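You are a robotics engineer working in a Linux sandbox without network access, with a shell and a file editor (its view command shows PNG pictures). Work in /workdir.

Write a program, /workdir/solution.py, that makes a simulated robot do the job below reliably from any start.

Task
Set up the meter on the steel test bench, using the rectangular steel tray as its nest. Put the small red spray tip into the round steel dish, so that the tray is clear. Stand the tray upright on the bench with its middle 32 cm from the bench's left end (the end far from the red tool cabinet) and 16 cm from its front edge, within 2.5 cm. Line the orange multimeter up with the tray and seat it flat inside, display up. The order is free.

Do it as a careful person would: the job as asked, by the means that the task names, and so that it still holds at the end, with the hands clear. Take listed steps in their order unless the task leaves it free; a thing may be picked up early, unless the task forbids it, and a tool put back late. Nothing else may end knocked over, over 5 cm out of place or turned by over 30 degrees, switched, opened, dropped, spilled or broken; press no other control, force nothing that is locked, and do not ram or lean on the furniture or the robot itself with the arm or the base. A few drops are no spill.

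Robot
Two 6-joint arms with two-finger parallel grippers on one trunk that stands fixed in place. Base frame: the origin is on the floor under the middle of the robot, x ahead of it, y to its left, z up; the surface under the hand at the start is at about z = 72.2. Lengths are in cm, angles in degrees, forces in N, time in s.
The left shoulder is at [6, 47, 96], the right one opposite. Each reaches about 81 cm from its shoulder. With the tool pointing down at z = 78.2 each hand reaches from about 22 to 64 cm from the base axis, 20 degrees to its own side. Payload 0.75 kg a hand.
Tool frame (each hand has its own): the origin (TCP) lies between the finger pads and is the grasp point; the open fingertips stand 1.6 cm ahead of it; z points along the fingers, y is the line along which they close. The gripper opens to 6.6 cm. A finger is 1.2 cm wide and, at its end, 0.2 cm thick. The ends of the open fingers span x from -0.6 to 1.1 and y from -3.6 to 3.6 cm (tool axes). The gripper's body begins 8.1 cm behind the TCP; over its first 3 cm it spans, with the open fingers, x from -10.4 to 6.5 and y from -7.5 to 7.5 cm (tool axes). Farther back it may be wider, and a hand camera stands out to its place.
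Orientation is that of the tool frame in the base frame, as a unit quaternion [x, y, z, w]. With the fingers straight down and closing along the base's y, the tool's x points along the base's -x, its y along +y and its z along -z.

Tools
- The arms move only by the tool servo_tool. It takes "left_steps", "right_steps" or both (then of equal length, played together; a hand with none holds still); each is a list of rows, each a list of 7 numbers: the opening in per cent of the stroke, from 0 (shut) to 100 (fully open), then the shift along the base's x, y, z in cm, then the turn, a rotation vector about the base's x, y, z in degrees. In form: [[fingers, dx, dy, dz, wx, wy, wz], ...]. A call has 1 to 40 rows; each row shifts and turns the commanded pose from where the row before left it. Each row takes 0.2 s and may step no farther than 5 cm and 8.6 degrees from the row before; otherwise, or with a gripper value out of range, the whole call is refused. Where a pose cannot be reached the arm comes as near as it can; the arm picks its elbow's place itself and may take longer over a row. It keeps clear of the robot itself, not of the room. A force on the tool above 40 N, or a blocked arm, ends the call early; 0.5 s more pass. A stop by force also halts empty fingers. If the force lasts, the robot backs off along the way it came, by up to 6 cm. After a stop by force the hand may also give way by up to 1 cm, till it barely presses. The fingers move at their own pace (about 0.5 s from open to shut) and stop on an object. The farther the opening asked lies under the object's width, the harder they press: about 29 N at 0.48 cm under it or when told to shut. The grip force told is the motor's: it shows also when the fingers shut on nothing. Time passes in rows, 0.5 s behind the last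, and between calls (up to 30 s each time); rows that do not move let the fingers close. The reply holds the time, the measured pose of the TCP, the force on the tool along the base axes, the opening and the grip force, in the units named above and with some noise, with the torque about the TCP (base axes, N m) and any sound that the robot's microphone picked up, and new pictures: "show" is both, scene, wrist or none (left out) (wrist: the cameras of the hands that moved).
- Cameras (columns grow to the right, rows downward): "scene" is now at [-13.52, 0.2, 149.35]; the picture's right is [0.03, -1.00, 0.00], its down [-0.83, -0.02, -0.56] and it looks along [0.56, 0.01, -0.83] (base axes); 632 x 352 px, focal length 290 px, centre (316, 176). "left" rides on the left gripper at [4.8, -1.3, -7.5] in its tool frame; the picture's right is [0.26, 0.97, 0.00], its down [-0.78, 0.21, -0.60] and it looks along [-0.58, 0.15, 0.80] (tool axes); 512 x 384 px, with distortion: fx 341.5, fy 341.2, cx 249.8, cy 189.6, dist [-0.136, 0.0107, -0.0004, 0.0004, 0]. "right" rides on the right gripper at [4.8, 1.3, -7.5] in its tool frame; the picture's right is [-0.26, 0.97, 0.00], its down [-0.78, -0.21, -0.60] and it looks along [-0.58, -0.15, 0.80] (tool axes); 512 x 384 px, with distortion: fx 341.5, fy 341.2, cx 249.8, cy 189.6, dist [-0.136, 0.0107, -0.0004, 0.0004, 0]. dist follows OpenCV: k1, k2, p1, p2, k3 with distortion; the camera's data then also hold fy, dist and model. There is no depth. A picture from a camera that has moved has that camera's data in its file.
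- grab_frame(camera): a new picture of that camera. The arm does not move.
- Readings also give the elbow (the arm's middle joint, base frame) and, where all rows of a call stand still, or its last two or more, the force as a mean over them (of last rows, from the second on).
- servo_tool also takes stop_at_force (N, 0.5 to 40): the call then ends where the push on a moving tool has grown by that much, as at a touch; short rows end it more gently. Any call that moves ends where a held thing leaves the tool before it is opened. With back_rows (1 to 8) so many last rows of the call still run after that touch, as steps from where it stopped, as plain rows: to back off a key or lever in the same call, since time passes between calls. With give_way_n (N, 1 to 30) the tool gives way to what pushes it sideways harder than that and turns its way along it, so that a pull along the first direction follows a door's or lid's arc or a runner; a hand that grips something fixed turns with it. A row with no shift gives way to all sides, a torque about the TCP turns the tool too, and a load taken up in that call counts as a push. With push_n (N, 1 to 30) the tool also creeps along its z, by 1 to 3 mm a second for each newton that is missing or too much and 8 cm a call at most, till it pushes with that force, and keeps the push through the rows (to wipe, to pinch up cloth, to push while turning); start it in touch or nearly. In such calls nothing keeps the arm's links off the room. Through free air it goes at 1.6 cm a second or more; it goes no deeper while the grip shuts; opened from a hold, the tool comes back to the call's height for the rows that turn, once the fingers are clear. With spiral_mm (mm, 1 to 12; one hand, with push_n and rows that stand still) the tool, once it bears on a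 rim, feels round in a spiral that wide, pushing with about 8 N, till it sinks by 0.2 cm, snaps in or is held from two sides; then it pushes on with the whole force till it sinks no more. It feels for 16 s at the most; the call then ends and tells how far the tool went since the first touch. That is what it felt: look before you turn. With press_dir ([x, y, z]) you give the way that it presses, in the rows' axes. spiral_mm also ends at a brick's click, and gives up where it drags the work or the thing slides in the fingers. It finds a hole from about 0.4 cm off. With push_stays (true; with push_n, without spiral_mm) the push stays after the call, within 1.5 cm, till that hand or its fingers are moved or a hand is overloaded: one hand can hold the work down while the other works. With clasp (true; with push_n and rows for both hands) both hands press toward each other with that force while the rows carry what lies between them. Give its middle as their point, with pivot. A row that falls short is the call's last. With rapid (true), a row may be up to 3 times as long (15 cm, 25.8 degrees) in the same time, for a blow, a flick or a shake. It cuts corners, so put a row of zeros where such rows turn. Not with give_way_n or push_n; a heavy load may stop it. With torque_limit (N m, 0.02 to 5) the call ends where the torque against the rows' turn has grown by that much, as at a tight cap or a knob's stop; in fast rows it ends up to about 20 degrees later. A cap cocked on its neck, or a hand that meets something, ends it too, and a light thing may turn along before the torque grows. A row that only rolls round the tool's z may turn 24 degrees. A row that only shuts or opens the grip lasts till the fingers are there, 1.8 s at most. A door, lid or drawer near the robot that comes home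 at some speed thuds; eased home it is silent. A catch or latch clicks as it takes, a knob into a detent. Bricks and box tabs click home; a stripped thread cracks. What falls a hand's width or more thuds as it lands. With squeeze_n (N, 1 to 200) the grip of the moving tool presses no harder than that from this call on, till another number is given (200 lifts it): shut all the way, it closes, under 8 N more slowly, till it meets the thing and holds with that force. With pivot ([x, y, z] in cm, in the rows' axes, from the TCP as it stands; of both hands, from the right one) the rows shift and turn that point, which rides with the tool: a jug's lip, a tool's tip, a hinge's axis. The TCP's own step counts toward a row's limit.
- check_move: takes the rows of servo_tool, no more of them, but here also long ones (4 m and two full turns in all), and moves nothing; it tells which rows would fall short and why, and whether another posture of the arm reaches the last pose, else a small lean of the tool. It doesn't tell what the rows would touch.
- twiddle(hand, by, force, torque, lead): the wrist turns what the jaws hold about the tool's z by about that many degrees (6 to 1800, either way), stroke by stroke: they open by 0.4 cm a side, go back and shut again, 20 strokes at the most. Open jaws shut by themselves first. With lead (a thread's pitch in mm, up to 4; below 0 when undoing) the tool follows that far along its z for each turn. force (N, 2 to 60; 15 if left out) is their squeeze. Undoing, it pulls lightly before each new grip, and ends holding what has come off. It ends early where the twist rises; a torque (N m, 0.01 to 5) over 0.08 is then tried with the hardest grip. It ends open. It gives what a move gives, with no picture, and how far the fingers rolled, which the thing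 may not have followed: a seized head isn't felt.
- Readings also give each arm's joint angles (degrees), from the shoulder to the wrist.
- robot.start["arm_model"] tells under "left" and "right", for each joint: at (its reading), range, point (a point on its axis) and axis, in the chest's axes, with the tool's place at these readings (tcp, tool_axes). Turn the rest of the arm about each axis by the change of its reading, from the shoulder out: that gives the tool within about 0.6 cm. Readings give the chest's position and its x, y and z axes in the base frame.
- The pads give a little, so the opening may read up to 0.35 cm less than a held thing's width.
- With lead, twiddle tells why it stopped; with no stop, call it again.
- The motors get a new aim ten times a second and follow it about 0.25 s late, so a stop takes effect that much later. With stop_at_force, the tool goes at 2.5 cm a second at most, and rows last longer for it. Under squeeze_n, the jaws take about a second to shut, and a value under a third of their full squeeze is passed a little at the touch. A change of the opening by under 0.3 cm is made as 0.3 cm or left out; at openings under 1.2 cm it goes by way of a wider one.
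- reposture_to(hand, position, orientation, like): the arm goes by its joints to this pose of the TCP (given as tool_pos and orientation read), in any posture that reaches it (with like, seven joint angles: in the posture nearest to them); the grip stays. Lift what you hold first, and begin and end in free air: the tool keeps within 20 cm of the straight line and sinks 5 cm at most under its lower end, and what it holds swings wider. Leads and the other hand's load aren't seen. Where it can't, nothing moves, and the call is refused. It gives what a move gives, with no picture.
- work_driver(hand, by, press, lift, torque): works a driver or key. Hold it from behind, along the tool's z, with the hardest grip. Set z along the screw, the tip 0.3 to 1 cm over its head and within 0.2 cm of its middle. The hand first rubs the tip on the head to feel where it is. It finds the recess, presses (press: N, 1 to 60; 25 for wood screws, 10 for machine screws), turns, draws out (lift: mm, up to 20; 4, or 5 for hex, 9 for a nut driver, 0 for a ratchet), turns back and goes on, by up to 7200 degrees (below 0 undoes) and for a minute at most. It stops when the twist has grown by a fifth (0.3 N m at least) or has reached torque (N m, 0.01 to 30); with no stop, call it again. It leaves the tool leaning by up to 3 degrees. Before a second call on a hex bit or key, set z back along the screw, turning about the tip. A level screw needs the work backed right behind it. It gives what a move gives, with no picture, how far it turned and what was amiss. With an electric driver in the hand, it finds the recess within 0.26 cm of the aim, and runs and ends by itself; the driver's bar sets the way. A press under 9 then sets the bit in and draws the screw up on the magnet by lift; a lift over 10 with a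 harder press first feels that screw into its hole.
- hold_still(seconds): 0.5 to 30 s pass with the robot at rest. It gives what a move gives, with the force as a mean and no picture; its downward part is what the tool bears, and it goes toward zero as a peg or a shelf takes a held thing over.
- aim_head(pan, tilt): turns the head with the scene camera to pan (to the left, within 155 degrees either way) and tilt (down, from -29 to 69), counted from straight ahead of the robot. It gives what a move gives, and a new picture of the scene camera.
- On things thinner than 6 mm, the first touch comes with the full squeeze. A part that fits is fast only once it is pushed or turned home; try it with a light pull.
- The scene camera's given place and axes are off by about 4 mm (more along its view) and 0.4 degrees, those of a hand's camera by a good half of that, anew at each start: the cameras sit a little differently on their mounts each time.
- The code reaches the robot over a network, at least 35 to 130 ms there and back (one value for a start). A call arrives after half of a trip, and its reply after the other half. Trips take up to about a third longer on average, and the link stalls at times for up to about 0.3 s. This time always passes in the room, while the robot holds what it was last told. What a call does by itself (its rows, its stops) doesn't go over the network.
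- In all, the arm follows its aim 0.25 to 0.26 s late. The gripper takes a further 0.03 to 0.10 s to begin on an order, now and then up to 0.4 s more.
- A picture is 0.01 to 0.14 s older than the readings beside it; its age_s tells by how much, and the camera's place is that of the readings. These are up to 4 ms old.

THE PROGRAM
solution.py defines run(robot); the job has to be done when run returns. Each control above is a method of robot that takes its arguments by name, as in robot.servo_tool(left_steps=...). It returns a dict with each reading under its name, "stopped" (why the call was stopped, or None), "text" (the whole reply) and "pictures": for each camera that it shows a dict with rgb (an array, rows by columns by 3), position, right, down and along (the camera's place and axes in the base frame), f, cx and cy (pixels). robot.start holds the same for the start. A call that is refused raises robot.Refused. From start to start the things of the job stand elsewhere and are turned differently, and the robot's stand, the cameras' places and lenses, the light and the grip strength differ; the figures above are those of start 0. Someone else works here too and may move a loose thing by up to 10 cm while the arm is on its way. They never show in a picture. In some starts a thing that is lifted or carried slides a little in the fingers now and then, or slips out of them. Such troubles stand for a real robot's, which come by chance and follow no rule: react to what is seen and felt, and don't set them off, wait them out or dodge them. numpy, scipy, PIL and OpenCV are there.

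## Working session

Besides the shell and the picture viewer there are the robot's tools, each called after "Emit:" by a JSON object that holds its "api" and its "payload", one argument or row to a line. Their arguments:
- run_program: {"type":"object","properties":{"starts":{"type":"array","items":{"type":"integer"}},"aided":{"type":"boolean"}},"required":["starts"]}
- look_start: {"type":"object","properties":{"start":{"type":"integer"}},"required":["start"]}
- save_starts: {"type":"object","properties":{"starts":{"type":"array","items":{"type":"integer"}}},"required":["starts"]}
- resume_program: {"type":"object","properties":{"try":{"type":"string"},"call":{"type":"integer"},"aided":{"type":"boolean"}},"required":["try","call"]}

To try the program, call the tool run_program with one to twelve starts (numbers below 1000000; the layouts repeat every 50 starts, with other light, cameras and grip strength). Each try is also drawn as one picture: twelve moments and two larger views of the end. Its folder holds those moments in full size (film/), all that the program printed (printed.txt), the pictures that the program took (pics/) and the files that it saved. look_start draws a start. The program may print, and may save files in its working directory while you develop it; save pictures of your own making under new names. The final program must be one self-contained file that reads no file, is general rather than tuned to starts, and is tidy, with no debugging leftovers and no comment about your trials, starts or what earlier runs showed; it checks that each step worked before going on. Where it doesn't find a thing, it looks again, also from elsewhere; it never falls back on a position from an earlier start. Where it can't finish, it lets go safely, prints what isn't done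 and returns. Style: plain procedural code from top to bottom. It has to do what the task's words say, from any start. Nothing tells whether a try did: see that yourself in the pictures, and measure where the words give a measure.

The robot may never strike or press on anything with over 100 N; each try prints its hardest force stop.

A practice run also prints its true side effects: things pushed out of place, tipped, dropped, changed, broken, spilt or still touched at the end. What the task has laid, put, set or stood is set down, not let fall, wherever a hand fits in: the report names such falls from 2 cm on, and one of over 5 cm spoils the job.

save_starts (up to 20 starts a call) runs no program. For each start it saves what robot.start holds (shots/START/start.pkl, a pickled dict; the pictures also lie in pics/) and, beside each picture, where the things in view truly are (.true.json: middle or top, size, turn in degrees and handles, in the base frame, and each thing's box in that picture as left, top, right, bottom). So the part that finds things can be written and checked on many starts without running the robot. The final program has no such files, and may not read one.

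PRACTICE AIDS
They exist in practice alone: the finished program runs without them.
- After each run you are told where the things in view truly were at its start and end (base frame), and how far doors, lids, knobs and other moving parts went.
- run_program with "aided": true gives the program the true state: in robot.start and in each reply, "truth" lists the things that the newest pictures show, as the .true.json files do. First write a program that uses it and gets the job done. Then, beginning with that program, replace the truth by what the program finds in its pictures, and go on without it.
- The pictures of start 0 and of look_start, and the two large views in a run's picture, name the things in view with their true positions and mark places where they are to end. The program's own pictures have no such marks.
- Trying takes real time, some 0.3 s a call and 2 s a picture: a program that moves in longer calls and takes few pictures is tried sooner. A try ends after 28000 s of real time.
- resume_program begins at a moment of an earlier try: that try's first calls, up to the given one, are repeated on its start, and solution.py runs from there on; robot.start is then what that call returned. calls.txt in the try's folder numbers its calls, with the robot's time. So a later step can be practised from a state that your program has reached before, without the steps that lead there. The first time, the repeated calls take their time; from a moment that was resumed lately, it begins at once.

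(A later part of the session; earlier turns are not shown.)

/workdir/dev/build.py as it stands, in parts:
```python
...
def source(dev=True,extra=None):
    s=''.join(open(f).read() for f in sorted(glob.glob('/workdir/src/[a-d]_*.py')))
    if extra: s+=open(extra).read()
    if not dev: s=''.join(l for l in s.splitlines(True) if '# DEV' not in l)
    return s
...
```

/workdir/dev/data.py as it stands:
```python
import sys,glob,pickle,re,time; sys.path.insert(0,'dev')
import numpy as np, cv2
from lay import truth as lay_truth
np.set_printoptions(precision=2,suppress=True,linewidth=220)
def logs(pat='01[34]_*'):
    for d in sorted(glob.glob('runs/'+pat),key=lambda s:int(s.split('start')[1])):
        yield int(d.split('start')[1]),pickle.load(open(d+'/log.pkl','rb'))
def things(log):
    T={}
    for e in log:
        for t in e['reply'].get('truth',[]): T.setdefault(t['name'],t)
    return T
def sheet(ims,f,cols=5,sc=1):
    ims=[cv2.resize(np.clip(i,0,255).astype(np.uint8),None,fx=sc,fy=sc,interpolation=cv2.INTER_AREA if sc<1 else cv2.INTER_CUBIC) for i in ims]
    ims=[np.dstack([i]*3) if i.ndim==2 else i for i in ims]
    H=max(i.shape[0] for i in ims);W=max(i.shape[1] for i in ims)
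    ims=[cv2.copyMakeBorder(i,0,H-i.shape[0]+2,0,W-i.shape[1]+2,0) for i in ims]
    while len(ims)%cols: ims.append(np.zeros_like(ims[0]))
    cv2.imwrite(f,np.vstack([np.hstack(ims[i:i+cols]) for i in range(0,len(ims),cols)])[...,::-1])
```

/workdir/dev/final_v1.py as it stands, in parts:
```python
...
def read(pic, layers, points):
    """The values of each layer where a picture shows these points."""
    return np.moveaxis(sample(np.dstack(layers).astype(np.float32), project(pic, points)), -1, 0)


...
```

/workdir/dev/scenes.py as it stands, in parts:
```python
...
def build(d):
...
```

```bash
cd /workdir && cat > dev/peek.py <<'EOF'
def run(robot):
    r = robot.start
    for k in ("time", "left_tool_pos", "right_tool_pos", "left_force", "right_force", "stopped"):
        print(k, r.get(k))
    r = robot.grab_frame(camera="scene")
    for t in r.get("truth", []):
        if t["name"] in ("orange multimeter", "steel drip tray"):
            print(t)
EOF
cp dev/peek.py solution.py; sed -n 448,772p dev/final_v1.py; ls dev src; cat dev/build.py
```

```text
    heights[cv2.morphologyEx(dark, cv2.MORPH_OPEN, disc(3.5)) > 0] = 9
    return np.maximum(cv2.dilate(heights, disc(1)), 30 * by_motor(bench, GRID, 0))

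# ---------------------------------------------------------------- the arms

HANDS = ("left", "right")
JOINTS = [0, 1, 3, 4, 5, 6]
SAG = np.array([0.0, 0.027, 0.009, 0.035, 0.023, 0.0])          # degrees for each cm of lever
FRICTION = np.array([0.14, 0.43, 0.26, 0.03, 0.15, 0.13])       # degrees, without load
STIFFNESS = np.array([230.0, 240.0, 510.0, 90.0, 200.0, 50.0])  # N cm for each degree
# What an arm's readings may be off by: its joints, its camera's place and axes, and a shift against the head camera.
OFFSETS = np.r_[1.0, 0.7, 0.7, 2.2, 2.2, 2.5, [0.2] * 3, [0.35] * 3, [0.7] * 3]
SLOTS = {"left": slice(0, 15), "right": slice(15, 30), "meter": slice(30, 33), "tray": slice(33, 36)}
MARGINS = np.array([[1, 1, 24, 1, 1, 1], [-1] * 6])             # kept from the joints' ends; the elbow stays bent
OPENING = 6.6
GENTLE, FIRM = 8.0, 11.0                                        # the range of the squeeze between both hands


def aim(toward, lean, roll=0.0):
    """Tool axes with the fingers leaning from straight down toward a heading."""
    n, lean = heading(toward), np.radians(lean)
    z = n * np.sin(lean) - UP * np.cos(lean)
    x = -n * np.cos(lean) - UP * np.sin(lean)
    return np.c_[x, np.cross(z, x), z] @ spin(UP * np.radians(roll))


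def new_job(robot):
    """All that is known: the arms, the things, and one Kalman filter over their errors."""
    start = robot.start
    job = dict.fromkeys(("mount", "bench", "goal", "meter", "tray", "likely tray", "dish", "tip"))
    job.update(robot=robot, failed=[], balance=np.zeros(6), squeeze=FIRM)
    job["doubt"] = np.diag(np.r_[OFFSETS, OFFSETS, np.ones(6)] ** 2)
    chest, axes = np.array(start["chest position"]), np.array(start["chest axes"])
    for hand in HANDS:
        model = start["arm_model"][hand]
        job[hand] = {"at": np.radians(model["at"])[JOINTS],
                     "limits": np.radians(np.array(model["range"])[JOINTS].T + MARGINS),
                     "points": chest + np.array(model["point"])[JOINTS] @ axes,
                     "axes": unit(np.array(model["axis"])[JOINTS] @ axes),
                     "tcp": chest + np.array(model["tcp"]) @ axes,
                     "tool": Rot.from_matrix((np.array(model["tool_axes"]) @ axes).T).as_matrix(),
                     "error": np.zeros(15), "touch": np.zeros(3), "grip": 100.0, "stopped": False}
    take(job, start)
    for hand in HANDS:
        relax(job[hand])
    return job


def forward(arm, q):
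    """Tool place, tool axes, Jacobian and joint places at these joint angles."""
    turn, shift, axes, points = np.eye(3), np.zeros(3), [], []
    for axis, point, angle in zip(arm["axes"], arm["points"], q - arm["at"]):
        axes.append(turn @ axis)
        points.append(turn @ point + shift)
        step = spin(axes[-1] * angle)
        turn, shift = step @ turn, step @ (shift - points[-1]) + points[-1]
    p, axes, points = turn @ arm["tcp"] + shift, np.array(axes), np.array(points)
    return p, turn @ arm["tool"], np.vstack([np.cross(axes, p - points).T, axes.T]), points


def inverse(arm, p, tool, q, low=-np.inf, high=np.inf):
    """Joint angles near q, and within limits, that come as near to a pose as they can."""
    scale = np.r_[1, 1, 1, 20, 20, 20]
    for _ in range(40):
        at, axes, jac, _ = forward(arm, q)
        miss, jac = np.r_[p - at, spin_of(tool @ axes.T)] * scale, jac * scale[:, None]
        if norm(miss) < 0.005:
            break
        for _ in range(3):
            step = np.linalg.solve(jac.T @ jac + 0.5 * np.eye(6), jac.T @ miss)
            jac = jac * np.where(step > 0, q < high, q > low)
        q = np.clip(q + step * 0.3 / max(np.abs(step).max(), 0.3), low, high)
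    return q


def error_map(arm, q):
    """How an arm's offsets shift and turn its camera about the tool point (cm, degrees)."""
    _, tool, jac, _ = forward(arm, q)
    m = np.zeros((6, 15))
    m[:, :6] = jac * np.r_[[np.pi / 180] * 3, 1, 1, 1][:, None]
    m[:3, 6:9], m[3:, 9:12], m[:3, 12:] = tool, tool, np.eye(3)
    return m


def tool_error(arm, q):
    e = error_map(arm, q) @ (arm["error"] * np.r_[[1] * 6, [0] * 6, [1] * 3])
    return e[:3], spin(np.radians(e[3:]))


def lead(arm, q):
    """The pose to command so that the soft joints come to rest at q and press with the arm's push."""
    p, tool, jac, points = forward(arm, q)
    sag = SAG * jac[2]
    load = np.cross(jac[3:].T, p + tool @ arm["touch"] - points) @ arm["push"] / STIFFNESS
    friction = FRICTION + 0.45 * np.abs(sag + 0.5 * load)
    return forward(arm, q + np.radians(sag + load + arm["slack"] * friction + arm["bias"]))[:2]


def relax(arm):
    """The arm's command is now the one that holds it where it is."""
    arm["slack"], arm["bias"], arm["push"] = np.zeros(6), np.zeros(6), np.zeros(3)
    arm["command"] = lead(arm, arm["q"])


def take(job, reply):
    """Notes a reply's readings, corrected by what is known of each arm's offsets."""
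    job["reply"] = reply
    for hand in HANDS:
        arm = job[hand]
        arm["read"] = np.array(reply[hand + "_tool_pos"]), Rot.from_quat(reply[hand + "_orientation"]).as_matrix()
        arm["q"] = inverse(arm, *arm["read"], np.radians(reply[hand + "_joint angles"])[JOINTS])
        shift, turn = tool_error(arm, arm["q"])
        arm["p"], arm["R"] = arm["read"][0] + shift, turn @ arm["read"][1]
        arm["width"] = reply[hand + "_gripper_width"]


def between(a, b, t):
    return a[0] + t * (b[0] - a[0]), spin(t * spin_of(b[1] @ a[1].T)) @ a[1]


def row_count(a, b, step, turn):
    return int(max(1, np.ceil(norm(b[0] - a[0]) / step), np.ceil(np.degrees(norm(spin_of(b[1] @ a[1].T))) / turn)))


def play(job, commands, show, rest):
    """Sends a list of commanded poses for each hand. False if the robot stopped short."""
    rows = {hand: [] for hand in commands}
    for poses in zip(*commands.values()):
        n = max(row_count(job[hand]["command"], pose, 4.8, 8.4) for hand, pose in zip(commands, poses))
        for hand, pose in zip(commands, poses):
            p, tool = job[hand]["command"]
            row = np.r_[pose[0] - p, np.degrees(spin_of(pose[1] @ tool.T))] / n
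            rows[hand] += [[job[hand]["grip"], *row.tolist()]] * n
            job[hand]["command"] = pose
    for hand in rows:
        rows[hand] += [[job[hand]["grip"], 0, 0, 0, 0, 0, 0]] * rest
    total = max(map(len, rows.values()))
    for first in range(0, total, 40):
        steps = {hand + "_steps": part[first:first + 40] for hand, part in rows.items()}
        try:
            take(job, job["robot"].servo_tool(show=show if first + 40 >= total else "none", **steps))
            trouble = job["reply"]["stopped"] or "out of reach" in job["reply"]["text"] and "out of reach"
        except job["robot"].Refused as refusal:
            trouble = str(refusal)
        if trouble:
            print("Stopped:", trouble)
            for hand in commands:
                relax(job[hand])
                job[hand]["stopped"] = True
            return False
    return True


def move(job, ways, step=3.5, show="none", rest=1, learn=0.6):
    """Takes each hand through its list of poses, and learns from what it then misses the last one by."""
    legs = {hand: list(zip([(job[hand]["p"], job[hand]["R"])] + way, way)) for hand, way in ways.items()}
    counts = np.max([[row_count(a, b, step, min(6.5, 3 * step)) for a, b in way] for way in legs.values()], axis=0)
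    commands, aims = {hand: [] for hand in ways}, {}
    for hand in ways:
        arm, q = job[hand], job[hand]["q"]
        for (a, b), n in zip(legs[hand], counts):
            for k in range(n):
                before, (p, tool) = q, between(a, b, (k + 1) / n)
                for _ in range(2):
                    shift, turn = tool_error(arm, q)
                    q = inverse(arm, p - shift, turn.T @ tool, q, *arm["limits"])
                arm["slack"] = np.clip(arm["slack"] + np.degrees(q - before) / 0.1, -1, 1)
                commands[hand].append(lead(arm, q))
        aims[hand] = q
    if not play(job, commands, show, rest):
        return False
    for hand in ways:
        miss = np.degrees(aims[hand] - job[hand]["q"]) * [0, 1, 1, 0, 1, 0]
        job[hand]["bias"] = np.clip(job[hand]["bias"] + learn * miss, -1.5, 1.5)
    return all(norm(way[-1][0] - job[hand]["p"]) < 2.5 for hand, way in ways.items())


def set_grip(job, hand, width):
    job[hand]["grip"] = 100 * width / OPENING
    return play(job, {hand: []}, "none", 4)


def high_way(arm, p, tool):
    """A way to a pose that lies above everything on the bench. Halfway the tool is turned as by the joints,
    since the shortest turn may wind the wrist up."""
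    q = inverse(arm, p, tool, arm["at"])
    q[3:] = q[3:] if q[4] > 0 else q[3:] * [1, -1, 1] + [np.pi, 0, np.pi]
    turned = forward(arm, (arm["q"] + wrap(q, 2 * np.pi)) / 2)[1]
    first, last = (np.r_[end[:2], max(end[2], BENCH_Z + 18)] for end in (arm["p"], p))
    return [(first, arm["R"]), ((first + last) / 2, turned), (last, tool), (p, tool)]


def travel(job, poses, show="none"):
    ways = {hand: high_way(job[hand], *pose) for hand, pose in poses.items()}
    return move(job, ways, step=4.2, show=show, rest=2, learn=0.3)


def unwind(job, hand, pose):
    """Takes an arm by its joints to a pose, in the usual posture. Its command is then known exactly."""
    try:
        take(job, job["robot"].reposture_to(hand=hand, position=pose[0].tolist(), like=[0, 0, 0, 100, 0, 80, 0],
                                            orientation=Rot.from_matrix(pose[1]).as_quat().tolist()))
    except job["robot"].Refused as refusal:
        print("Stopped:", refusal)
        return
    relax(job[hand])
    if not job["reply"]["stopped"]:
        job[hand].update(command=pose, stopped=False)


def hand_balls(width):
    """Balls [x, y, z, radius] in tool axes that cover a hand."""
    finger = [[0.2, 0.1, 1.2, 0.6], [0.3, 0.3, 0, 0.9], [0.5, 0.6, -1.7, 1.3], [0.7, 0.8, -3.8, 1.9],
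              [0.5, 1.2, -6.5, 2.2]]
    body = [[0, y, -9.8, 2.4] for y in (-5.3, -2, 2, 5.3)]
    body += [[4.6, 0, -8.3, 1.9], [-4, 0, -13, 2.2], [-8, 0, -11.5, 3.0], [0, 0, -14, 3.5], [0, 0, -19, 3.5]]
    return np.array([[x, side * (width / 2 + y), z, r] for side in (-1, 1) for x, y, z, r in finger] + body)


def mask_balls(pic, points, radii):
    depth = (points - pic["position"]) @ pic["along"]
    for centre, radius, far in zip(np.round(project(pic, points)).astype(int), radii, depth):
        if far > 3:
            cv2.circle(pic["free"], centre.tolist(), int(radius * pic["f"] / far + 0.5), 0, -1)


def picture(job, camera):
    """A camera's picture from the newest reply, or else a fresh one."""
    pictures = job["reply"]["pictures"]
    if camera not in pictures:
        pictures.update(job["robot"].grab_frame(camera=camera)["pictures"])
    return pictures[camera]


def scene_picture(job):
    """The newest scene picture, corrected for its mount, with 1 in "free" where the robot does not hide the bench."""
    pic = picture(job, "scene")
    pic = dict(pic, free=np.ones(pic["rgb"].shape[:2], np.float32))
    for arm in (job[hand] for hand in HANDS):
        balls, joints = hand_balls(arm["width"]), forward(arm, arm["q"])[3]
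        mask_balls(pic, arm["p"] + balls[:, :3] @ arm["R"].T, balls[:, 3] + 0.4)
        mask_balls(pic, np.linspace(joints[[1, 2]], joints[[2, 4]], 10).reshape(-1, 3), [4.5] * 20)
    turn, shift = job["mount"] = job["mount"] or fit_mount(pic)
    axes = np.array([pic[name] for name in CAMERA_AXES])
    pic.update(zip(CAMERA_AXES, turn @ axes), position=pic["position"] + shift @ axes)
    platform = (PLATFORM + [2, 0, 0.2]) * [[x, y, 1] for x in (1, -0.8) for y in (-1, 1)]
    cv2.fillConvexPoly(pic["free"], cv2.convexHull(project(pic, platform).astype(np.int32)), 0)
    return pic


def hand_picture(job, hand):
    """A hand's newest picture, its place corrected by the arm's offsets, with 0 in "free" where hands are."""
    arm, other, pic = job[hand], job[HANDS[hand == "left"]], picture(job, hand)
    tcp, tool = arm["read"]
    free = np.ones(pic["rgb"].shape[:2], np.float32)
    finger = np.linspace([[-0.55, 0, 2.0], [1.0, 0, 1.9], [1.0, 0.4, 1.9], [-0.55, 0.4, 2.0]],
                         [[-2.3, 0, -5.5], [4.0, 0, -5.5], [4.0, 3.3, -5.5], [-2.3, 3.3, -5.5]], 9).reshape(-1, 3)
    for side in (-1, 1):
        points = tcp + (finger + [0, arm["width"] / 2 - 0.12, 0]) * [1, side, 1] @ tool.T
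        cv2.fillConvexPoly(free, cv2.convexHull(project(pic, points).astype(np.int32)), 0)
    e = error_map(arm, arm["q"]) @ arm["error"]
    turn = spin(np.radians(e[3:]))
    pic = dict(pic, free=free, position=tcp + e[:3] + turn @ (pic["position"] - tcp), pivot=tcp + e[:3],
               **{name: turn @ pic[name] for name in CAMERA_AXES})
    balls = hand_balls(other["width"])
    mask_balls(pic, other["p"] + balls[:, :3] @ other["R"].T, balls[:, 3] + 0.3)
    return pic


def note(job, name, pose):
    """Takes a thing's pose from the head camera, unless that only confirms what is known more exactly."""
    known, slot = job[name], SLOTS[name]
    same = known is not None and norm(pose[:2] - known[:2]) < 0.6 and abs(wrap(pose[3] - known[3], 180)) < 4
    if name == "tray" and same:
        job["doubt"][slot, slot] += np.diag([0.02, 0.02, 0.3])
        return
    job[name] = pose
    job["doubt"][slot], job["doubt"][:, slot] = 0, 0
    job["doubt"][slot, slot] = np.diag([0.1, 0.1, 0.6] if name == "meter" else [0.25, 0.15, 2.5])


def observe(job, hand, name, least_view=0.2):
    """Refines a thing's pose and an arm's offsets by that hand's picture. False if it does not show it there."""
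    arm, known, pic = job[hand], job[name].copy(), hand_picture(job, hand)
    known[:3] = pic["pivot"] + (known[:3] - pic["pivot"]) @ spin(np.radians([*known[4:], 0]))
    if name == "tray":
        pic = without(pic, job["meter"], METER)
    effect = np.zeros((6, 6))
    effect[:3, :3], effect[:3, 5] = np.eye(3), np.radians(np.cross(UP, known[:3] - pic["pivot"]))
    effect[[3, 4, 5], [5, 3, 4]] = 1
    m = np.zeros((6, 36))
    m[:, SLOTS[hand]], m[[0, 1, 3], SLOTS[name]] = -effect @ error_map(arm, arm["q"]), np.eye(3)
    job["doubt"][SLOTS[hand], SLOTS[hand]] += np.diag((0.08 * OFFSETS) ** 2)
    expected = m @ job["doubt"] @ m.T + np.diag(np.square([0.08, 0.08, 0.08, 0.3, 0.25, 0.25]))
    spread = 1.2 * np.sqrt(np.diag(expected)) + [0.3, 0.3, 0.2, 1, 0.7, 0.7]
    fit = (fit_meter if name == "meter" else fit_tray)(pic, known, spread, pic["pivot"])
    miss, weight = fit["pose"] - known, np.linalg.inv(expected + fit["doubt"])
    if fit["view"] < least_view or fit["found"] < 0.7 or miss @ weight @ miss > 45:
        return False
    gain = job["doubt"] @ m.T @ weight
    job["doubt"] = job["doubt"] - gain @ m @ job["doubt"]
    for key, slot in SLOTS.items():
        if key in HANDS:
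            job[key]["error"] += (gain @ miss)[slot]
        elif job[key] is not None:
            job[key][[0, 1, 3]] += (gain @ miss)[slot]
    take(job, job["reply"])
    return True


# ---------------------------------------------------------------- planning

UPPER_ARM, FOREARM, HAND = 30.6, 30.0, 20.0
LEVELS = np.array([-0.6, 3.6, 4.3, 5.7, 9.0, 11.8, 30.0])
CLASP_HEIGHT, CLASP_LEAN = 3.1, 52
PUSH_HEIGHT = 2.6
GYRATION = 7.6     # how far out from its middle the meter rubs on the bench
EDGE_MARGIN = 6.0  # how near to the bench's edge the meter's middle may come
SIDE = {"left": 1, "right": -1}
FINGERTIP = {hand: np.array([0.2, SIDE[hand] * OPENING / 2, 1.6]) for hand in HANDS}  # the lower one in a clasp
SHUT_TIP = np.array([0.2, 0, 1.6])
SHUT_EDGES = np.array([[x, side * y, z] for side in (-1, 1)
                       for x, y, z in ((-0.6, 0.2, 1.6), (1.1, 0.2, 1.6), (-1.05, 1.0, -0.5), (1.7, 1.0, -0.5))])
SLIDE, LOW, HALFWAY, OVER_RIM = 0.6, 1.2, 2.1, 4.3  # heights at which things are carried

dev:
S.py
act.py
act_old.py
ba.pkl
ba.py
ba2.py
build.py
cal.pkl
camerr.py
chk.py
data.py
devhead.py
ex1.py
ex10.py
ex11.py
ex12.py
ex13.py
ex14.py
ex2.py
ex20.py
ex21.py
ex22.py
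ex3.py
ex4.py
ex5.py
ex6.py
ex7.py
ex8.py
ex9.py
final_v1.py
fitj.py
fitj2.py
fitj3.py
fitk.py
g1.py
g2.py
ge.py
h1.py
h2.py
hw.py
id1.py
id2.pkl
id2.py
id3.py
id4.py
k2.py
k3.py
k4.py
k5.py
k6.py
kin.py
lay.py
lib.py
list.py
mont.py
p1.py
p10.py
p11.py
p2.py
p3.py
p4.py
p5.py
p6.py
p7.py
p8.py
p9.py
peek.py
pf0.py
pf1.py
pf2.py
pf3.py
pf4.py
pf5.py
pf6.py
pf7.py
pf8.py
pf9.py
q1.py
q2.py
q3.py
q4.py
q5.py
q6.py
rep.sh
rs1.py
scenes.py
see.py
see2.py
slip.py
slip2.py
sub.py
t1.py
t2.py
t20.py
t21.py
t22.py
tp.py
tp2.py
tp3.py
traycases.pkl
v1.py
v10.py
v11.py
v2.py
v3.py
v4.py
v5.py
v6.py
v7.py
v8.py
v9.py
w1.py
w2.py
w3.py
w4.py
w5.py
w6.py
w7.py
x1.py
x2.py
x3.py
x4.py
x5.py
x6.py
x7.py
x8.py
x9.py
y1.py
y2.py
y3.py
y4.py
y5.py
y6.py
y7.py
y8.py
y9.py
z1.py
z10.py
z11.py
z12.py
z13.py
z14.py
z15.py
z2.py
z3.py
z4.py
z5.py
z6.py
z7.py
z8.py
z9.py

src:
a_see.py
b_arm.py
c_plan.py
d_job.py
import sys,re,glob
def source(dev=True,extra=None):
    s=''.join(open(f).read() for f in sorted(glob.glob('/workdir/src/[a-d]_*.py')))
    if extra: s+=open(extra).read()
    if not dev: s=''.join(l for l in s.splitlines(True) if '# DEV' not in l)
    return s
if __name__=='__main__':
    a=sys.argv[1:]
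    s=source('final' not in a,next((x for x in a if x.endswith('.py')),None))
    compile(s,'solution.py','exec'); open('/workdir/solution.py','w').write(s); print(len(s.splitlines()),'lines')
```

Emit:
{"api": "resume_program", "payload": {
  "try": "064_start89744",
  "call": 67,
  "aided": true
}}

```text
start 89744: the program ran to its end; ended at 202 s after 1 calls; force stops 0; side effects: multimeter is still touched; picture: runs/068_start89744/film.png
truly, at the start (base frame, cm): red spray tip middle [42.0, 21.7, 74.0], turned -90.0 degrees; parts dish top [63.1, 17.2, 73.6], turned -97.0 degrees; steel drip tray middle [42.0, 21.7, 73.9], turned -90.0 degrees; the steel test bench top [47.0, 10.0, 72.2], turned -90.0 degrees; orange multimeter middle [37.7, -12.4, 75.0], turned -5.0 degrees; drip tray top [42.0, 21.7, 72.6], turned -90.0 degrees; steel parts dish middle [63.1, 17.2, 74.3], turned -97.0 degrees; black spray gun middle [55.3, -24.0, 73.8], turned -80.0 degrees; brass hose nipple middle [32.0, -41.2, 73.9], turned -50.0 degrees; brass hose union middle [46.0, -39.7, 73.7], turned -110.0 degrees
truly, at the end (base frame, cm): red spray tip middle [61.8, 18.4, 75.0], turned -68.0 degrees; parts dish top [63.1, 17.2, 73.6], turned -97.0 degrees; steel drip tray middle [42.1, 4.6, 73.9], turned -90.0 degrees; the steel test bench top [47.0, 10.0, 72.2], turned -90.0 degrees; orange multimeter middle [34.0, -9.5, 78.9], turned -91.0 degrees; drip tray top [42.1, 4.6, 72.6], turned -90.0 degrees; brass hose nipple middle [32.0, -41.2, 73.9], turned -50.0 degrees; black spray gun middle [55.3, -24.0, 73.8], turned -80.0 degrees; brass hose union middle [46.0, -39.7, 73.7], turned -110.0 degrees; steel parts dish middle [63.1,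 17.2, 74.3], turned -97.0 degrees; black filter housing middle [72.0, -18.7, 76.6], turned -90.0 degrees
truly, parts that move: motor shaft turns from 0 (shut) to 360 (open) degrees: 0 at the start, 0 to 0 on the way, 0 at the end
time 201.4
left_tool_pos [34.04, -5.42, 83.28]
right_tool_pos [34.05, -13.66, 82.89]
left_force [9.5, -2.6, -12.3]
right_force [8.5, -6.2, -14.5]
stopped None
{'name': 'steel drip tray', 'centre': [42.1, 4.6, 73.9], 'size': [13.0, 18.0, 3.5], 'yaw': -90.0, 'tilt': 0, 'foot_top_z': [72.2, 75.7]}
{'name': 'orange multimeter', 'centre': [34.0, -9.5, 78.9], 'size': [9.8, 16.0, 5.6], 'yaw': -91.0, 'tilt': 9, 'foot_top_z': [74.9, 82.9]}
```

Emit:
{"api": "resume_program", "payload": {
  "try": "064_start89744",
  "call": 66,
  "aided": true
}}

```text
start 89744: the program ran to its end; ended at 199 s after 1 calls; force stops 0; side effects: multimeter is still touched; drip tray is still touched; picture: runs/069_start89744/film.png
truly, at the start (base frame, cm): red spray tip middle [42.0, 21.7, 74.0], turned -90.0 degrees; parts dish top [63.1, 17.2, 73.6], turned -97.0 degrees; steel drip tray middle [42.0, 21.7, 73.9], turned -90.0 degrees; the steel test bench top [47.0, 10.0, 72.2], turned -90.0 degrees; orange multimeter middle [37.7, -12.4, 75.0], turned -5.0 degrees; drip tray top [42.0, 21.7, 72.6], turned -90.0 degrees; steel parts dish middle [63.1, 17.2, 74.3], turned -97.0 degrees; black spray gun middle [55.3, -24.0, 73.8], turned -80.0 degrees; brass hose nipple middle [32.0, -41.2, 73.9], turned -50.0 degrees; brass hose union middle [46.0, -39.7, 73.7], turned -110.0 degrees
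truly, at the end (base frame, cm): red spray tip middle [61.8, 18.4, 75.0], turned -68.0 degrees; parts dish top [63.1, 17.2, 73.6], turned -97.0 degrees; steel drip tray middle [42.1, 4.6, 73.9], turned -90.0 degrees; the steel test bench top [47.0, 10.0, 72.2], turned -90.0 degrees; orange multimeter middle [33.7, -9.5, 75.0], turned -89.0 degrees; drip tray top [42.1, 4.6, 72.6], turned -90.0 degrees; brass hose nipple middle [32.0, -41.2, 73.9], turned -50.0 degrees; black spray gun middle [55.3, -24.0, 73.8], turned -80.0 degrees; steel parts dish middle [63.1, 17.2, 74.3], turned -97.0 degrees; black filter housing middle [72.0, -18.7, 76.6], turned -90.0 degrees
truly, parts that move: motor shaft turns from 0 (shut) to 360 (open) degrees: 0 at the start, 0 to 0 on the way, 0 at the end
time 198.8
left_tool_pos [33.71, -5.46, 78.61]
right_tool_pos [33.89, -13.57, 78.9]
left_force [-1.3, 17.1, -0.5]
right_force [-0.1, -20.2, 1.8]
stopped None
{'name': 'steel drip tray', 'centre': [42.1, 4.6, 73.9], 'size': [13.0, 18.0, 3.5], 'yaw': -90.0, 'tilt': 0, 'foot_top_z': [72.2, 75.7]}
{'name': 'orange multimeter', 'centre': [33.7, -9.5, 75.0], 'size': [9.8, 16.0, 5.6], 'yaw': -89.0, 'tilt': 0, 'foot_top_z': [72.2, 77.8]}
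```

```bash
cd /workdir && cp dev/final_v1.py solution.py && md5sum solution.py
```

```text
4822b060e0e1177df398eb99e21ccff0  solution.py
```

```bash
cd /workdir && sed -n 1020,1140p dev/final_v1.py && sed -n 200,303p dev/final_v1.py && cat dev/rep.sh && grep -n "# DEV" src/*.py | cut -c1-220 && python3 - <<'EOF'
import sys; sys.path.insert(0,'dev'); import build
print(build.source(False)==open('dev/final_v1.py').read())
EOF
```

```text
MOST_STEPS, MOST_FAILURES = 20, 5


def park(job):
    """Takes the hands out of the head camera's way, and sets an arm to rights that was stopped."""
    for _ in range(2):
        away = {hand: PARKED[hand] for hand in HANDS if norm(job[hand]["p"] - PARKED[hand][0]) > 3}
        for hand in away:
            job[hand]["grip"] = 100.0
        if not away or travel(job, away):
            break
    for hand in HANDS:
        if (job[hand]["stopped"] or job[hand]["q"][4] < 0) and job[hand]["p"][2] > BENCH_Z + 15:
            unwind(job, hand, PARKED[hand])


def look_at(job, hands, xy, height):
    for hand in hands:
        job[hand]["grip"] = 100.0
    views = {hand: plan_view(job, hand, at_height(xy[:2], height), len(hands) > 1)[1] for hand in hands}
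    return travel(job, views, "wrist")


def nearer_hand(job, xy):
    return min(HANDS, key=lambda hand: plan_view(job, hand, at_height(xy[:2], 0))[0])


def on_tray(job):
    """Whether any part of the meter lies over the tray."""
    return job["tray"] is not None and beyond(underside(job["meter"]), job["tray"], TRAY).min() < -1.0


def seated(job):
    edge = underside(job["meter"])
    return beyond(edge, job["tray"], TRAY).max() < 0.5 and np.ptp(edge[:, 2]) < 1.6


def tip_in_dish(job):
    return job["tip"] is not None and norm(job["tip"] - job["dish"][:2]) < DISH[0] - 0.5


def tray_off(job):
    return norm(job["tray"][:2] - job["goal"][:2])


def still_there(job, hands, name, planned, enough=any):
    """Whether these hands' newest pictures show a thing where it was when the step was planned."""
    return enough([observe(job, hand, name) for hand in hands]) and norm(job[name][:2] - planned[:2]) < 2


def scene_shows_meter(job):
    """Whether the newest scene picture shows the meter where it is thought to lie."""
    fit = fit_meter(scene_picture(job), job["meter"], FLAT * [2, 2, 1, 8, 1, 1])
    return fit["view"] > 0.3 and fit["found"] > 0.75 and norm(fit["pose"][:2] - job["meter"][:2]) < 1.5


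def see_tip(job, hand, near):
    """Notes where a hand's newest picture shows the tip round about a point. False if it shows none."""
    tip = find_tip(without(hand_picture(job, hand), job["meter"], METER), norm(GRID - near[:2], axis=-1) < 15)
    job["tip"] = job["tip"] if tip is None else tip
    return tip is not None


def see_meter(job, hands):
    """Notes the meter's pose, with its height and tilt, from these hands' newest pictures. False if none shows it."""
    pics = [hand_picture(job, hand) for hand in hands]
    fits = [fit_meter(pic, job["meter"], np.array([1, 1, 1, 4, 8, 8.0])) for pic in pics]
    fits = [fit for fit in fits if fit["view"] > 0.2 and fit["found"] > 0.65]
    if fits:
        weights = [np.linalg.inv(fit["doubt"] + np.diag(np.square([0.15, 0.15, 0.15, 0.7, 0.7, 0.7]))) for fit in fits]
        job["meter"] = np.linalg.solve(sum(weights), sum(weight @ fit["pose"] for weight, fit in zip(weights, fits)))
    return bool(fits)


def read_scene(job):
    """Notes all that the newest scene picture shows, and gives the names of these things."""
    pic = scene_picture(job)
    bench = job["bench"] = job["bench"] or find_bench(pic)
    if bench is None:
        return set()
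    goal = np.array([bench["back"] - BENCH_DEPTH + FROM_FRONT, bench["left"] - FROM_LEFT]) @ axes_of(bench["turn"])
    job["goal"] = flat_pose(goal, bench["turn"] + 90)
    meter = find_meter(pic, bench)
    if meter is None:
        return {"bench"}
    note(job, "meter", meter)
    pic = without(pic, meter, METER)
    tip = find_tip(pic, on_bench(bench, GRID, 7))
    if tip is not None:
        job["tip"], pic = tip, without(pic, flat_pose(tip), TIP)
    (dish, dish_score), (job["likely tray"], tray_score) = find_vessels(pic, bench)
    if dish_score > SURE:
        job["dish"] = dish
    if tray_score > SURE and not on_tray(job):
        note(job, "tray", job["likely tray"])
    for name, size in (("meter", METER), ("tray", TRAY), ("dish", DISH)):
        pic = pic if job[name] is None else without(pic, job[name], size, 1.2)
    job["clutter"] = clutter_heights(pic if tip is None else without(pic, flat_pose(tip), TIP, 1), bench)
    seen = {"bench": True, "meter": True, "dish": dish_score > SURE, "tip": tip is not None, "tray": tray_score > SURE}
    return {name for name in seen if seen[name]}


def survey(job):
    """Finds all things anew with the hands out of the way. Gives the names of those that could not be found."""
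    park(job)
    missing = {"bench", "meter", "dish", "tray", "tip"}
    for pan, tilt in HEAD_VIEWS:
        take(job, job["robot"].aim_head(pan=pan, tilt=tilt))
        missing -= read_scene(job)
        if missing - {"tray", "tip"}:
            continue
        if on_tray(job) or "tray" in missing:
            missing = missing - {"tray"} if inspect_tray(job) else missing | {"tray"}
        if tip_in_dish(job) or missing == {"tip"} and search_tip(job):
            missing -= {"tip"}
        park(job)
        if not missing:
            break
    return sorted(missing)


        found.append(search(score, best, FLAT * [1.5, 1.5, 1, 8, 1, 1], 6, 200))
    return max(found, key=lambda pair: pair[1])


def fit_edges(pic, points, normals, respond, pose, guess, spread, pivot, reaches):
    """Draws a model's edges onto the picture's. Gives the pose, its covariance, the share of the edges
    in view, and the share of these that were found."""
    tangents = np.cross(UP, normals)
    for reach in reaches:
        at = project(pic, place(points, pose, pivot))
        across = unit(project(pic, place(points + 0.02 * tangents, pose, pivot)) - at)[:, ::-1] * [1, -1]
        across *= np.sign(((project(pic, place(points + 0.02 * normals, pose, pivot)) - at) * across).sum(1))[:, None]
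        offsets = np.arange(-reach - 1, reach + 1.01, 0.25)
        pixels = at[:, None] + offsets[:, None] * across[:, None]
        strength = respond(pixels)
        free = sample(pic["free"], pixels).min(1) > 0.99
        peak = (strength * np.exp(-0.5 * (offsets / (1.2 * reach)) ** 2)).argmax(1)
        top = strength[np.arange(len(peak)), peak]
        near = np.clip(strength - 0.6 * top[:, None], 0, None) * (np.abs(offsets - offsets[peak, None]) < 1.6)
        target = at + ((near * offsets).sum(1) / (near.sum(1) + 1e-9))[:, None] * across
        found = free & (top > 1)
        for _ in range(4):
            trial = project(pic, place(points, pose + np.vstack([np.zeros(6), 0.01 * np.eye(6)]), pivot))
            miss = ((trial - target) * across).sum(-1)
            slope = (miss[1:] - miss[0]).T / 0.01
            weight = found * np.minimum(top / 3, 1) / (1 + (miss[0] / max(0.3 * reach, 0.5)) ** 2) ** 2
            firmness = slope.T @ (slope * weight[:, None])
            pull = slope.T @ (weight * miss[0]) + (pose - guess) / spread ** 2
            pose = pose - np.linalg.solve(firmness + np.diag(1 / spread ** 2), pull)
    return {"pose": pose, "doubt": np.linalg.inv(firmness / 4 + np.diag(0.1 / spread ** 2)), "view": free.mean(),
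            "found": (found & (np.abs(miss[0]) < 1.2)).sum() / max(free.sum(), 1)}


def best_fit(fits, guess, spread):
    return max(fits, key=lambda fit: fit["found"] - 0.02 * norm((fit["pose"] - guess) / spread) ** 2)


def fit_meter(pic, guess, spread, pivot=None):
    """Fits the meter near a guess: first by its colours, then by the edges of its face and display."""
    scale = pic["f"] / norm(guess[:3] - pic["position"])
    eye = (pic["position"] - guess[:3]) @ spin(UP * np.radians(guess[3]))
    plate, plate_out = outline(PLATE[0], -PLATE[1], PLATE[1], PLATE[2], 0.5)
    plate[(plate_out * (eye - plate)).sum(1) > 0, 2] -= 0.2
    window, window_out = outline(*DISPLAY, PLATE[2] + 0.17, 0.4)
    edges, brighter = np.vstack([plate, window]), np.vstack([plate_out, -window_out])
    ring, out = outline(METER[0] - 0.3, 0.3 - METER[1], METER[1] - 0.3, 3.4, 1.6)
    ring = ring[(out * unit(eye - ring)).sum(1) > -0.35]
    face = np.array([[x, y, PLATE[2]] for x in (-3.1, -1, 1, 3.1) for y in (-6.1, -3.5, -1, 1.7)])
    glass = np.array([[x, y, PLATE[2]] for x in (-2.4, -0.8, 0.8, 2.4) for y in (3.1, 4.2, 5.3)])
    around, out = outline(METER[0] + 1, -METER[1] - 1, METER[1] + 1, 2.2, 2.5)
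    around[:, 2] -= 2 * np.clip(out @ unit(eye), 0, 1)
    groups = [ring, face, glass, around, (edges + 0.4 * brighter)[::3], (edges - 0.4 * brighter)[::3]]
    probes, parts = np.vstack(groups), np.cumsum([len(group) for group in groups[:-1]])
    logs = blur(np.log(pic["rgb"] + 10.0), max(0.5, 0.17 * scale))
    orange = blur(orangeness(pic), max(0.5, 0.25 * scale))
    layers = np.dstack([orange, logs[..., 1], np.ones_like(orange), logs[..., 0]]) * pic["free"][..., None]

    def score(poses):
        *patches, bright, dark = np.split(sample(layers, project(pic, place(probes, poses, pivot))), parts, 1)
        r, f, g, a = (patch.sum(1).T for patch in patches)  # ring, face, glass, around: orange, light, count
        contrast = np.clip(g[1] / (g[2] + 0.01) - f[1] / (f[2] + 0.01), -1, 1.3)
        contrast *= np.minimum(g[2] / 6, 1) * np.minimum(f[2] / 6, 1)
        seen = bright[..., 2] * dark[..., 2] > 0.99
        steps = (np.clip(2 * (bright - dark)[..., 3], -1, 1) * seen).mean(1) / (0.7 * seen.mean(1) + 0.3)
        stray = f[0] / len(face) + g[0] / len(glass) + a[0] / len(around)
        return r[0] / (0.7 * r[2] + 0.3 * len(ring)) + 0.5 * contrast + 2 * steps - stray

    red, green = blur(pic["rgb"][..., 0], 0.6), blur(pic["rgb"][..., 1], 0.6)

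    def respond(pixels):
        return np.gradient(np.vstack([sample(red, pixels[:len(plate)]), sample(green, pixels[len(plate):])]), axis=1)

    reaches = np.maximum(max(2.0, 0.6 * scale) * np.array([1, 0.5, 0.25, 0]), 1.5)
    seeds = search(score, guess, spread)[0], search(score, guess, spread / 4, 6, 300)[0], guess
    fits = [fit_edges(pic, edges, brighter, respond, pose, guess, spread, pivot, reaches) for pose in seeds]
    return best_fit(fits, guess, spread)


def fit_tray(pic, guess, spread, pivot):
    """Fits the tray near a guess in a hand's picture, by its thin bright rim and the foot of its far wall."""
    scale = pic["f"] / norm(guess[:3] - pic["position"])
    light = lightness(pic, 1.0)
    rim, out = outline(TRAY[0], -TRAY[1], TRAY[1], TRAY[2] - 0.03, 0.4, 1.5)
    far = (unit(place(rim, guess) - pic["position"]) * place(out, guess * [0, 0, 0, 1, 0, 0])).sum(1) > 0.25
    foot = (rim - 0.55 * out - (TRAY[2] - 0.7) * UP)[far][::2]
    probes, weights = np.vstack([rim[::2], foot]), np.r_[np.ones(len(rim[::2])), np.full(len(foot), 0.8)]
    edges = np.clip(np.hypot(*np.gradient(light)) / 0.03, 0, 1) + np.clip((light - lightness(pic, 3.0)) / 0.06, 0, 1)
    free = cv2.erode(pic["free"], np.ones((7, 7)))
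    layers = np.dstack([blur(edges, 0.12 * scale) * free, free])

    def score(poses):
        value, seen = np.average(sample(layers, project(pic, place(probes, poses, pivot))), 1, weights).T
        return value / (0.7 * seen + 0.3)

    def respond(pixels):
        profile = cv2.blur(sample(light, pixels), (1, 3))
        padded = np.pad(profile, ((0, 0), (10, 10)), "edge")
        before, after = padded[:, :-20], padded[:, 20:]
        return np.maximum(profile - (before + after) / 2, 0) / 0.03 + np.abs(after - before) / 0.2

    return best_fit([fit_edges(pic, rim, out, respond, pose, guess, spread, pivot, [max(4, 0.3 * scale), 3.5, 3])
                     for pose in (search(score, guess, spread)[0], guess)], guess, spread)


#!/bin/bash
# compact report of the steps of runs
for d in "$@"; do echo "=== $d"; grep -E "^==|^   push|^   effort|plan_t|carry_meter|Stop|Not done" runs/$d/dev.txt | sed -E 's/np.float64//g; s/, 72.2//g; s/, -?0.0, -?0.0//g; s/goal \[[^]]*\]//; s/^   plan_tip.*/   tip/; s/^   plan_tray/   tray/; s/(carry_meter [^{]*).*/\1/; s/(push [a-z]* \[[^]]*\]).*/\1/; s/ dish \[[^]]*\]//; s/ tip\([^)]*\)//; s/(effort [0-9.]* [0-9.]*).*/\1/' | awk '/^== t/{printf "\n%s", substr($0,6); next}{printf " %s",$0}' | tr -s ' ' | cut -c1-260; echo; done
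src/a_see.py:13:import copy, pickle, time  # DEV
src/a_see.py:14:LOG = []  # DEV
src/a_see.py:15:np.set_printoptions(precision=2, suppress=True, linewidth=220)  # DEV
src/a_see.py:314:    print("   fit_tip", fit["pose"][:3] - spot, fit["view"], fit["found"])  # DEV
src/a_see.py:327:    print("   fit_mount", fit["pose"] - given, fit["view"], fit["found"])  # DEV
src/a_see.py:378:        print("   meter", fit["pose"], fit["view"], fit["found"])  # DEV
src/a_see.py:428:    print("   vessels", *["dish %s %.2f tray %s %.2f;" % (d[0][:2], d[1], t[0][[0, 1, 3]], t[1]) for d, t in pairs])  # DEV
src/a_see.py:441:    print("   tip", middle, value.max())  # DEV
src/b_arm.py:106:    fresh = reply is not job.get("reply")  # DEV
src/b_arm.py:115:    if fresh: LOG.append(dict(reply=reply, job=copy.deepcopy({k: v for k, v in job.items() if k not in ("robot", "reply", "clutter")})))  # DEV
src/b_arm.py:176:        job[hand]["miss"] = ways[hand][-1][0] - job[hand]["p"]  # DEV
src/b_arm.py:177:    print("   #%d" % (len(LOG) - 1), *["%s %s %s F%d" % (h[0], job[h]["miss"], np.degrees(job[h]["q"][3:]).round(), norm(job["reply"][h + "_force"])) for h in ways])  # DEV
src/b_arm.py:301:    print("   observe", hand, name, miss, "view %.2f found %.2f chi %.1f" % (fit["view"], fit["found"], miss @ weight @ miss), np.sqrt(np.diag(fit["doubt"])))  # DEV
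src/c_plan.py:223:    print("   plan_tray", HANDS[hand], grips[k], costs.min())  # DEV
src/c_plan.py:258:    print("   plan_tip", best, plan_drop(job, best[1], best[3][2]))  # DEV
src/d_job.py:61:    print("   scene_shows_meter", fit["pose"] - job["meter"], fit["view"], fit["found"])  # DEV
src/d_job.py:76:    for fit in fits: print("   see_meter", fit["pose"], fit["view"], fit["found"], np.sqrt(np.diag(fit["doubt"])))  # DEV
src/d_job.py:186:    print("   tray width", job[hand]["width"])  # DEV
src/d_job.py:224:    print("   tip width", job[hand]["width"])  # DEV
src/d_job.py:232:    print("   see_dish", dish[:2], score)  # DEV
src/d_job.py:268:    print("   push", plan["hand"], plan["push"], plan["cost"], plan["end"])  # DEV
src/d_job.py:300:    print("   hold", hold["offset"], "width %.2f" % hold["width"], job["meter"], dev_truth(job))  # DEV
src/d_job.py:356:        print("   carry", job["meter"] - pose, "width %.2f" % width, dev_truth(job))  # DEV
src/d_job.py:406:        print("   line_up %.2f %.2f" % (across, along), miss)  # DEV
src/d_job.py:421:        print("   lower_in tilt", tilts, edges, caught)  # DEV
src/d_job.py:456:    print("   carry_meter", effort, hold)  # DEV
src/d_job.py:481:    print("   effort %.2f %.2f" % (now, best), target)  # DEV
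src/d_job.py:493:def dev_truth(job):  # DEV
src/d_job.py:494:    return " ".join("%s(%.1f %.1f %.1f %d %d)" % (t["name"].split()[-1][-5:], *t["centre"], t["yaw"], t["tilt"]) for t in job["reply"].get("truth", []) if t["name"] in ("orange multimeter", "steel drip t
src/d_job.py:495:  # DEV
src/d_job.py:496:  # DEV
src/d_job.py:499:    import contextlib  # DEV
src/d_job.py:500:    with open("dev.txt", "w") as f, contextlib.redirect_stdout(f):  # DEV
src/d_job.py:501:        try: work(robot)  # DEV
src/d_job.py:502:        finally: pickle.dump(LOG, open("log.pkl", "wb"))  # DEV
src/d_job.py:503:    print("".join(l.replace("== done ", "")[0] for l in open("dev.txt") if l.startswith(("== done", "Stop"))), open("dev.txt").readlines()[-1])  # DEV
src/d_job.py:504:def work(robot):  # DEV
src/d_job.py:508:        print("== t", job["reply"]["time"], missing, *["%s %s" % (k, None if job[k] is None else job[k].round(1).tolist()) for k in ("goal", "meter", "tray", "dish", "tip")], dev_truth(job))  # DEV
src/d_job.py:513:        print("== done", not failures)  # DEV
True
```

```bash
cd /workdir && ls runs/064_start89744/pics | sed -n 1,400p | tr '\n' ' ' | cut -c1-3500; sed -n 772,842p dev/final_v1.py; sed -n 883,891p dev/final_v1.py
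```

```text
000_left.json 000_left.png 000_right.json 000_right.png 000_scene.json 000_scene.png 002_scene.json 002_scene.png 003_right.json 003_right.png 005_right.json 005_right.png 005_scene.json 005_scene.png 013_scene.json 013_scene.png 014_right.json 014_right.png 016_right.json 016_right.png 016_scene.json 016_scene.png 024_scene.json 024_scene.png 025_right.json 025_right.png 027_right.json 027_right.png 027_scene.json 027_scene.png 035_scene.json 035_scene.png 036_left.json 036_left.png 038_left.json 038_left.png 038_scene.json 038_scene.png 046_scene.json 046_scene.png 047_left.json 047_left.png 049_left.json 049_left.png 059_scene.json 059_scene.png 060_left.json 060_left.png 061_left.json 061_left.png 063_left.json 063_left.png 067_scene.json 067_scene.png 068_scene.json 068_scene.png 069_scene.json 069_scene.png 072_left.json 072_left.png 075_scene.json 075_scene.png 076_left.json 076_left.png 076_right.json 076_right.png 077_left.json 077_left.png 077_right.json 077_right.png 079_left.json 079_left.png 079_right.json 079_right.png 085_left.json 085_left.png 085_right.json 085_right.png 090_left.json 090_left.png 090_right.json 090_right.png 104_scene.json 104_scene.png 105_left.json 105_left.png 106_left.json 106_left.png 116_scene.json 116_scene.png 117_left.json 117_left.png 117_right.json 117_right.png 118_left.json 118_left.png 118_right.json 118_right.png 119_left.json 119_left.png 119_right.json 119_right.png 126_left.json 126_left.png 126_right.json 126_right.png 131_left.json 131_left.png 131_right.json 131_right.png 132_left.json 132_left.png 132_right.json 132_right.png 138_scene.json 138_scene.png 139_left.json 139_left.png 


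def ramp(value, easy, limit):
    """A cost: 0 while a value is easy, 1 at its limit, and more beyond."""
    return np.maximum((value - easy) / (limit - easy), 0) ** 2


def room(job, hollow=True, **instead):
    """How far each place on the grid lies from whatever is at least as tall as each of the levels.
    The insides of the tray and the dish count as free only if they are taken as hollow."""
    meter, tray, dish, tip = ({**job, **instead}[name] for name in ("meter", "tray", "dish", "tip"))
    heights = job["clutter"].copy()
    if tip is not None:
        heights[norm(GRID - tip, axis=-1) < 1.2] = LEVELS[1]
    if tray is not None:
        outside = beyond(GRID, tray, TRAY)
        heights[(outside < 0.2) & ~(hollow & (outside < -0.4))] = LEVELS[1]
    if dish is not None:
        outside = norm(GRID - dish[:2], axis=-1) - DISH[0]
        heights[(outside < 0.2) & ~(hollow & (outside < -0.8))] = LEVELS[2]
    if meter is not None:
        heights[beyond(GRID, meter, METER) < 0] = LEVELS[3]
    heights[GRID[..., 0] < PLATFORM[0] + 1.2] = LEVELS[5]
    return np.dstack([cv2.distanceTransform(np.uint8(heights < level - 0.01), cv2.DIST_L2, 5) / 2 for level in LEVELS])


def clearance(space, points):
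    cells = np.clip(np.round((points[..., :2] - GRID[0, 0]) * 2).astype(int), 0, np.array(GRID.shape[:2]) - 1)
    above = np.float32(np.maximum(points[..., 2:] - BENCH_Z - LEVELS, 0))
    return np.sqrt((space[cells[..., 0], cells[..., 1]] ** 2 + above ** 2).min(-1))


def hand_cost(job, hand, p, tool, space, width=OPENING, reach=(51, 58)):
    """How near poses bring an arm to its reach, to its joints' limits, to a straight wrist, or to other things."""
    y, z = tool[..., 1], tool[..., 2]
    out = p - HAND * z - job[hand]["points"][1] - job[hand]["error"][12:]
    far, level, ahead = norm(out, axis=-1), norm(out[..., :2], axis=-1), unit(out * [1, 1, 0])
    dip = np.arccos(np.clip((far ** 2 + FOREARM ** 2 - UPPER_ARM ** 2) / (2 * far * FOREARM), -1, 1))
    dip = (dip - np.arctan2(out[..., 2], level))[..., None]
    forearm = ahead * np.cos(dip) - UP * np.sin(dip)
    elbow_height = (out - FOREARM * forearm)[..., 2]
    hinge = unit(np.cross(forearm, z))
    twist, bend, roll = (np.degrees(np.arccos(np.clip((a * b).sum(-1), -1, 1)))
                         for a, b in ((hinge, np.cross(UP, ahead)), (forearm, z), (hinge, y)))
    balls = hand_balls(width)
    gaps = clearance(space, p[..., None, :] + balls[:, :3] @ np.swapaxes(tool, -1, -2)) - balls[:, 3]
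    return (ramp(far, *reach) + ramp(level, 25, 14) + ramp(elbow_height, 9.5, 7) + ramp(bend, 32, 13)
            + ramp(bend, 100, 122) + ramp(twist, 110, 160) + ramp(roll, 120, 165)
            + ramp(gaps, 0.5 + 0.6 * balls[:, 3], 0.15 * balls[:, 3]).max(-1))


def meter_room(poses, space):
    """How far the meter lies from other things at these poses."""
    return clearance(space + 9 * (LEVELS < 0), underside(poses, 2.0)).min(-1)


def plan_view(job, hand, target, shared=False):
    """The cost of a pose from which a hand's camera has a point in the middle of its picture, and that pose.
    If both hands share the view, each keeps to its own side of the point."""
    toward = bearing(target - job[hand]["points"][1])
    options = np.array([(turn, lean) for turn in (0, -20, 20, -40, 40) for lean in (0, 10, 20, 30)])
    tools = np.array([aim(toward + turn, lean) for turn, lean in options])
    places = target - tools @ [-10.5, 2.5 * SIDE[hand], 17.5]
    balls = hand_balls(OPENING)
    aside = SIDE[hand] * (places[:, None, 1] + tools[:, 1] @ balls[:, :3].T - target[1]) - balls[:, 3]
    costs = hand_cost(job, hand, places, tools, room(job)) + np.abs(options) @ [0.002, 0.005]
    costs += shared * ramp(aside.min(1), 4, 2)
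    return costs.min(), (places[costs.argmin()], tools[costs.argmin()])


def raised(pose, height):
def staging_place(job):
    """Where the meter is best taken from: beside the tray's place, within easy reach of both hands."""
    goal = job["goal"]
    poses = np.array([goal - [back, aside, 0, 0, 0, 0]
                      for back in np.arange(-2, 16, 0.5) for aside in np.arange(8, 21, 0.5)])
    poses = poses[on_bench(job["bench"], poses, EDGE_MARGIN + 0.7)]
    return poses[(seat_effort(job, poses) + 0.01 * norm(poses - goal, axis=1)).argmin()]
```

```bash
cd /workdir && python3 dev/build.py && sed -n 1,40p dev/S.py; cat runs/064_start89744/pics/085_left.json; python3 - <<'EOF'
from PIL import Image
ims=[Image.open(f'/workdir/runs/064_start89744/pics/{n}.png') for n in ('079_left','079_right','085_left','085_right')]
W=Image.new('RGB',(1024,768))
for i,im in enumerate(ims): W.paste(im,((i%2)*512,(i//2)*384))
W.save('/workdir/viz/lift_89744.png')
EOF
```

```text
1542 lines
import sys; sys.path.insert(0,'/workdir/dev')
from build import source as _source
open('/tmp/_sol.py','w').write(_source())
exec(compile(_source(),'/tmp/_sol.py','exec'))
from data import logs,things,sheet
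class Fake:
    def __init__(s,start): s.start=start
def tp(t): return flat_pose(t['centre'],t['yaw'])
{"position": [29.3, -0.1, 88.68], "right": [-0.211, 0.5974, -0.7736], "down": [0.7935, 0.5669, 0.2214], "along": [0.5709, -0.5671, -0.5937], "f": 341.5, "cx": 249.8, "cy": 189.6, "fy": 341.2, "dist": [-0.136, 0.0107, -0.0004, 0.0004, 0], "model": "radial", "age_s": 0.028}
```

Emit:
{"api": "run_program", "payload": {
  "starts": [89744],
  "aided": true
}}

```text
start 89744: the program ran to its end; ended at 266 s after 88 calls; force stops 0; side effects: none; picture: runs/070_start89744/film.png
truly, at the start (base frame, cm): red spray tip middle [42.0, 21.7, 74.0], turned -90.0 degrees; parts dish top [63.1, 17.2, 73.6], turned -97.0 degrees; steel drip tray middle [42.0, 21.7, 73.9], turned -90.0 degrees; the steel test bench top [47.0, 10.0, 72.2], turned -90.0 degrees; orange multimeter middle [37.7, -12.4, 75.0], turned -5.0 degrees; drip tray top [42.0, 21.7, 72.6], turned -90.0 degrees; steel parts dish middle [63.1, 17.2, 74.3], turned -97.0 degrees; black spray gun middle [55.3, -24.0, 73.8], turned -80.0 degrees; brass hose nipple middle [32.0, -41.2, 73.9], turned -50.0 degrees; brass hose union middle [46.0, -39.7, 73.7], turned -110.0 degrees
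truly, at the end (base frame, cm): red spray tip middle [61.9, 18.1, 75.0], turned -67.0 degrees; parts dish top [63.1, 17.2, 73.6], turned -97.0 degrees; steel drip tray middle [42.5, 4.7, 73.9], turned -89.0 degrees; the steel test bench top [47.0, 10.0, 72.2], turned -90.0 degrees; orange multimeter middle [42.6, 4.9, 75.4], turned -89.0 degrees; brass hose nipple middle [32.0, -41.2, 73.9], turned -50.0 degrees; motor shaft middle [37.8, -64.4, 83.5], turned to 0.0 degrees (shut 0.0, open 360.0); brass hose union middle [46.0, -39.7, 73.7], turned -110.0 degrees
truly, parts that move: motor shaft turns from 0 (shut) to 360 (open) degrees: 0 at the start, 0 to 0 on the way, 0 at the end
TTTTTTTT Done.
```

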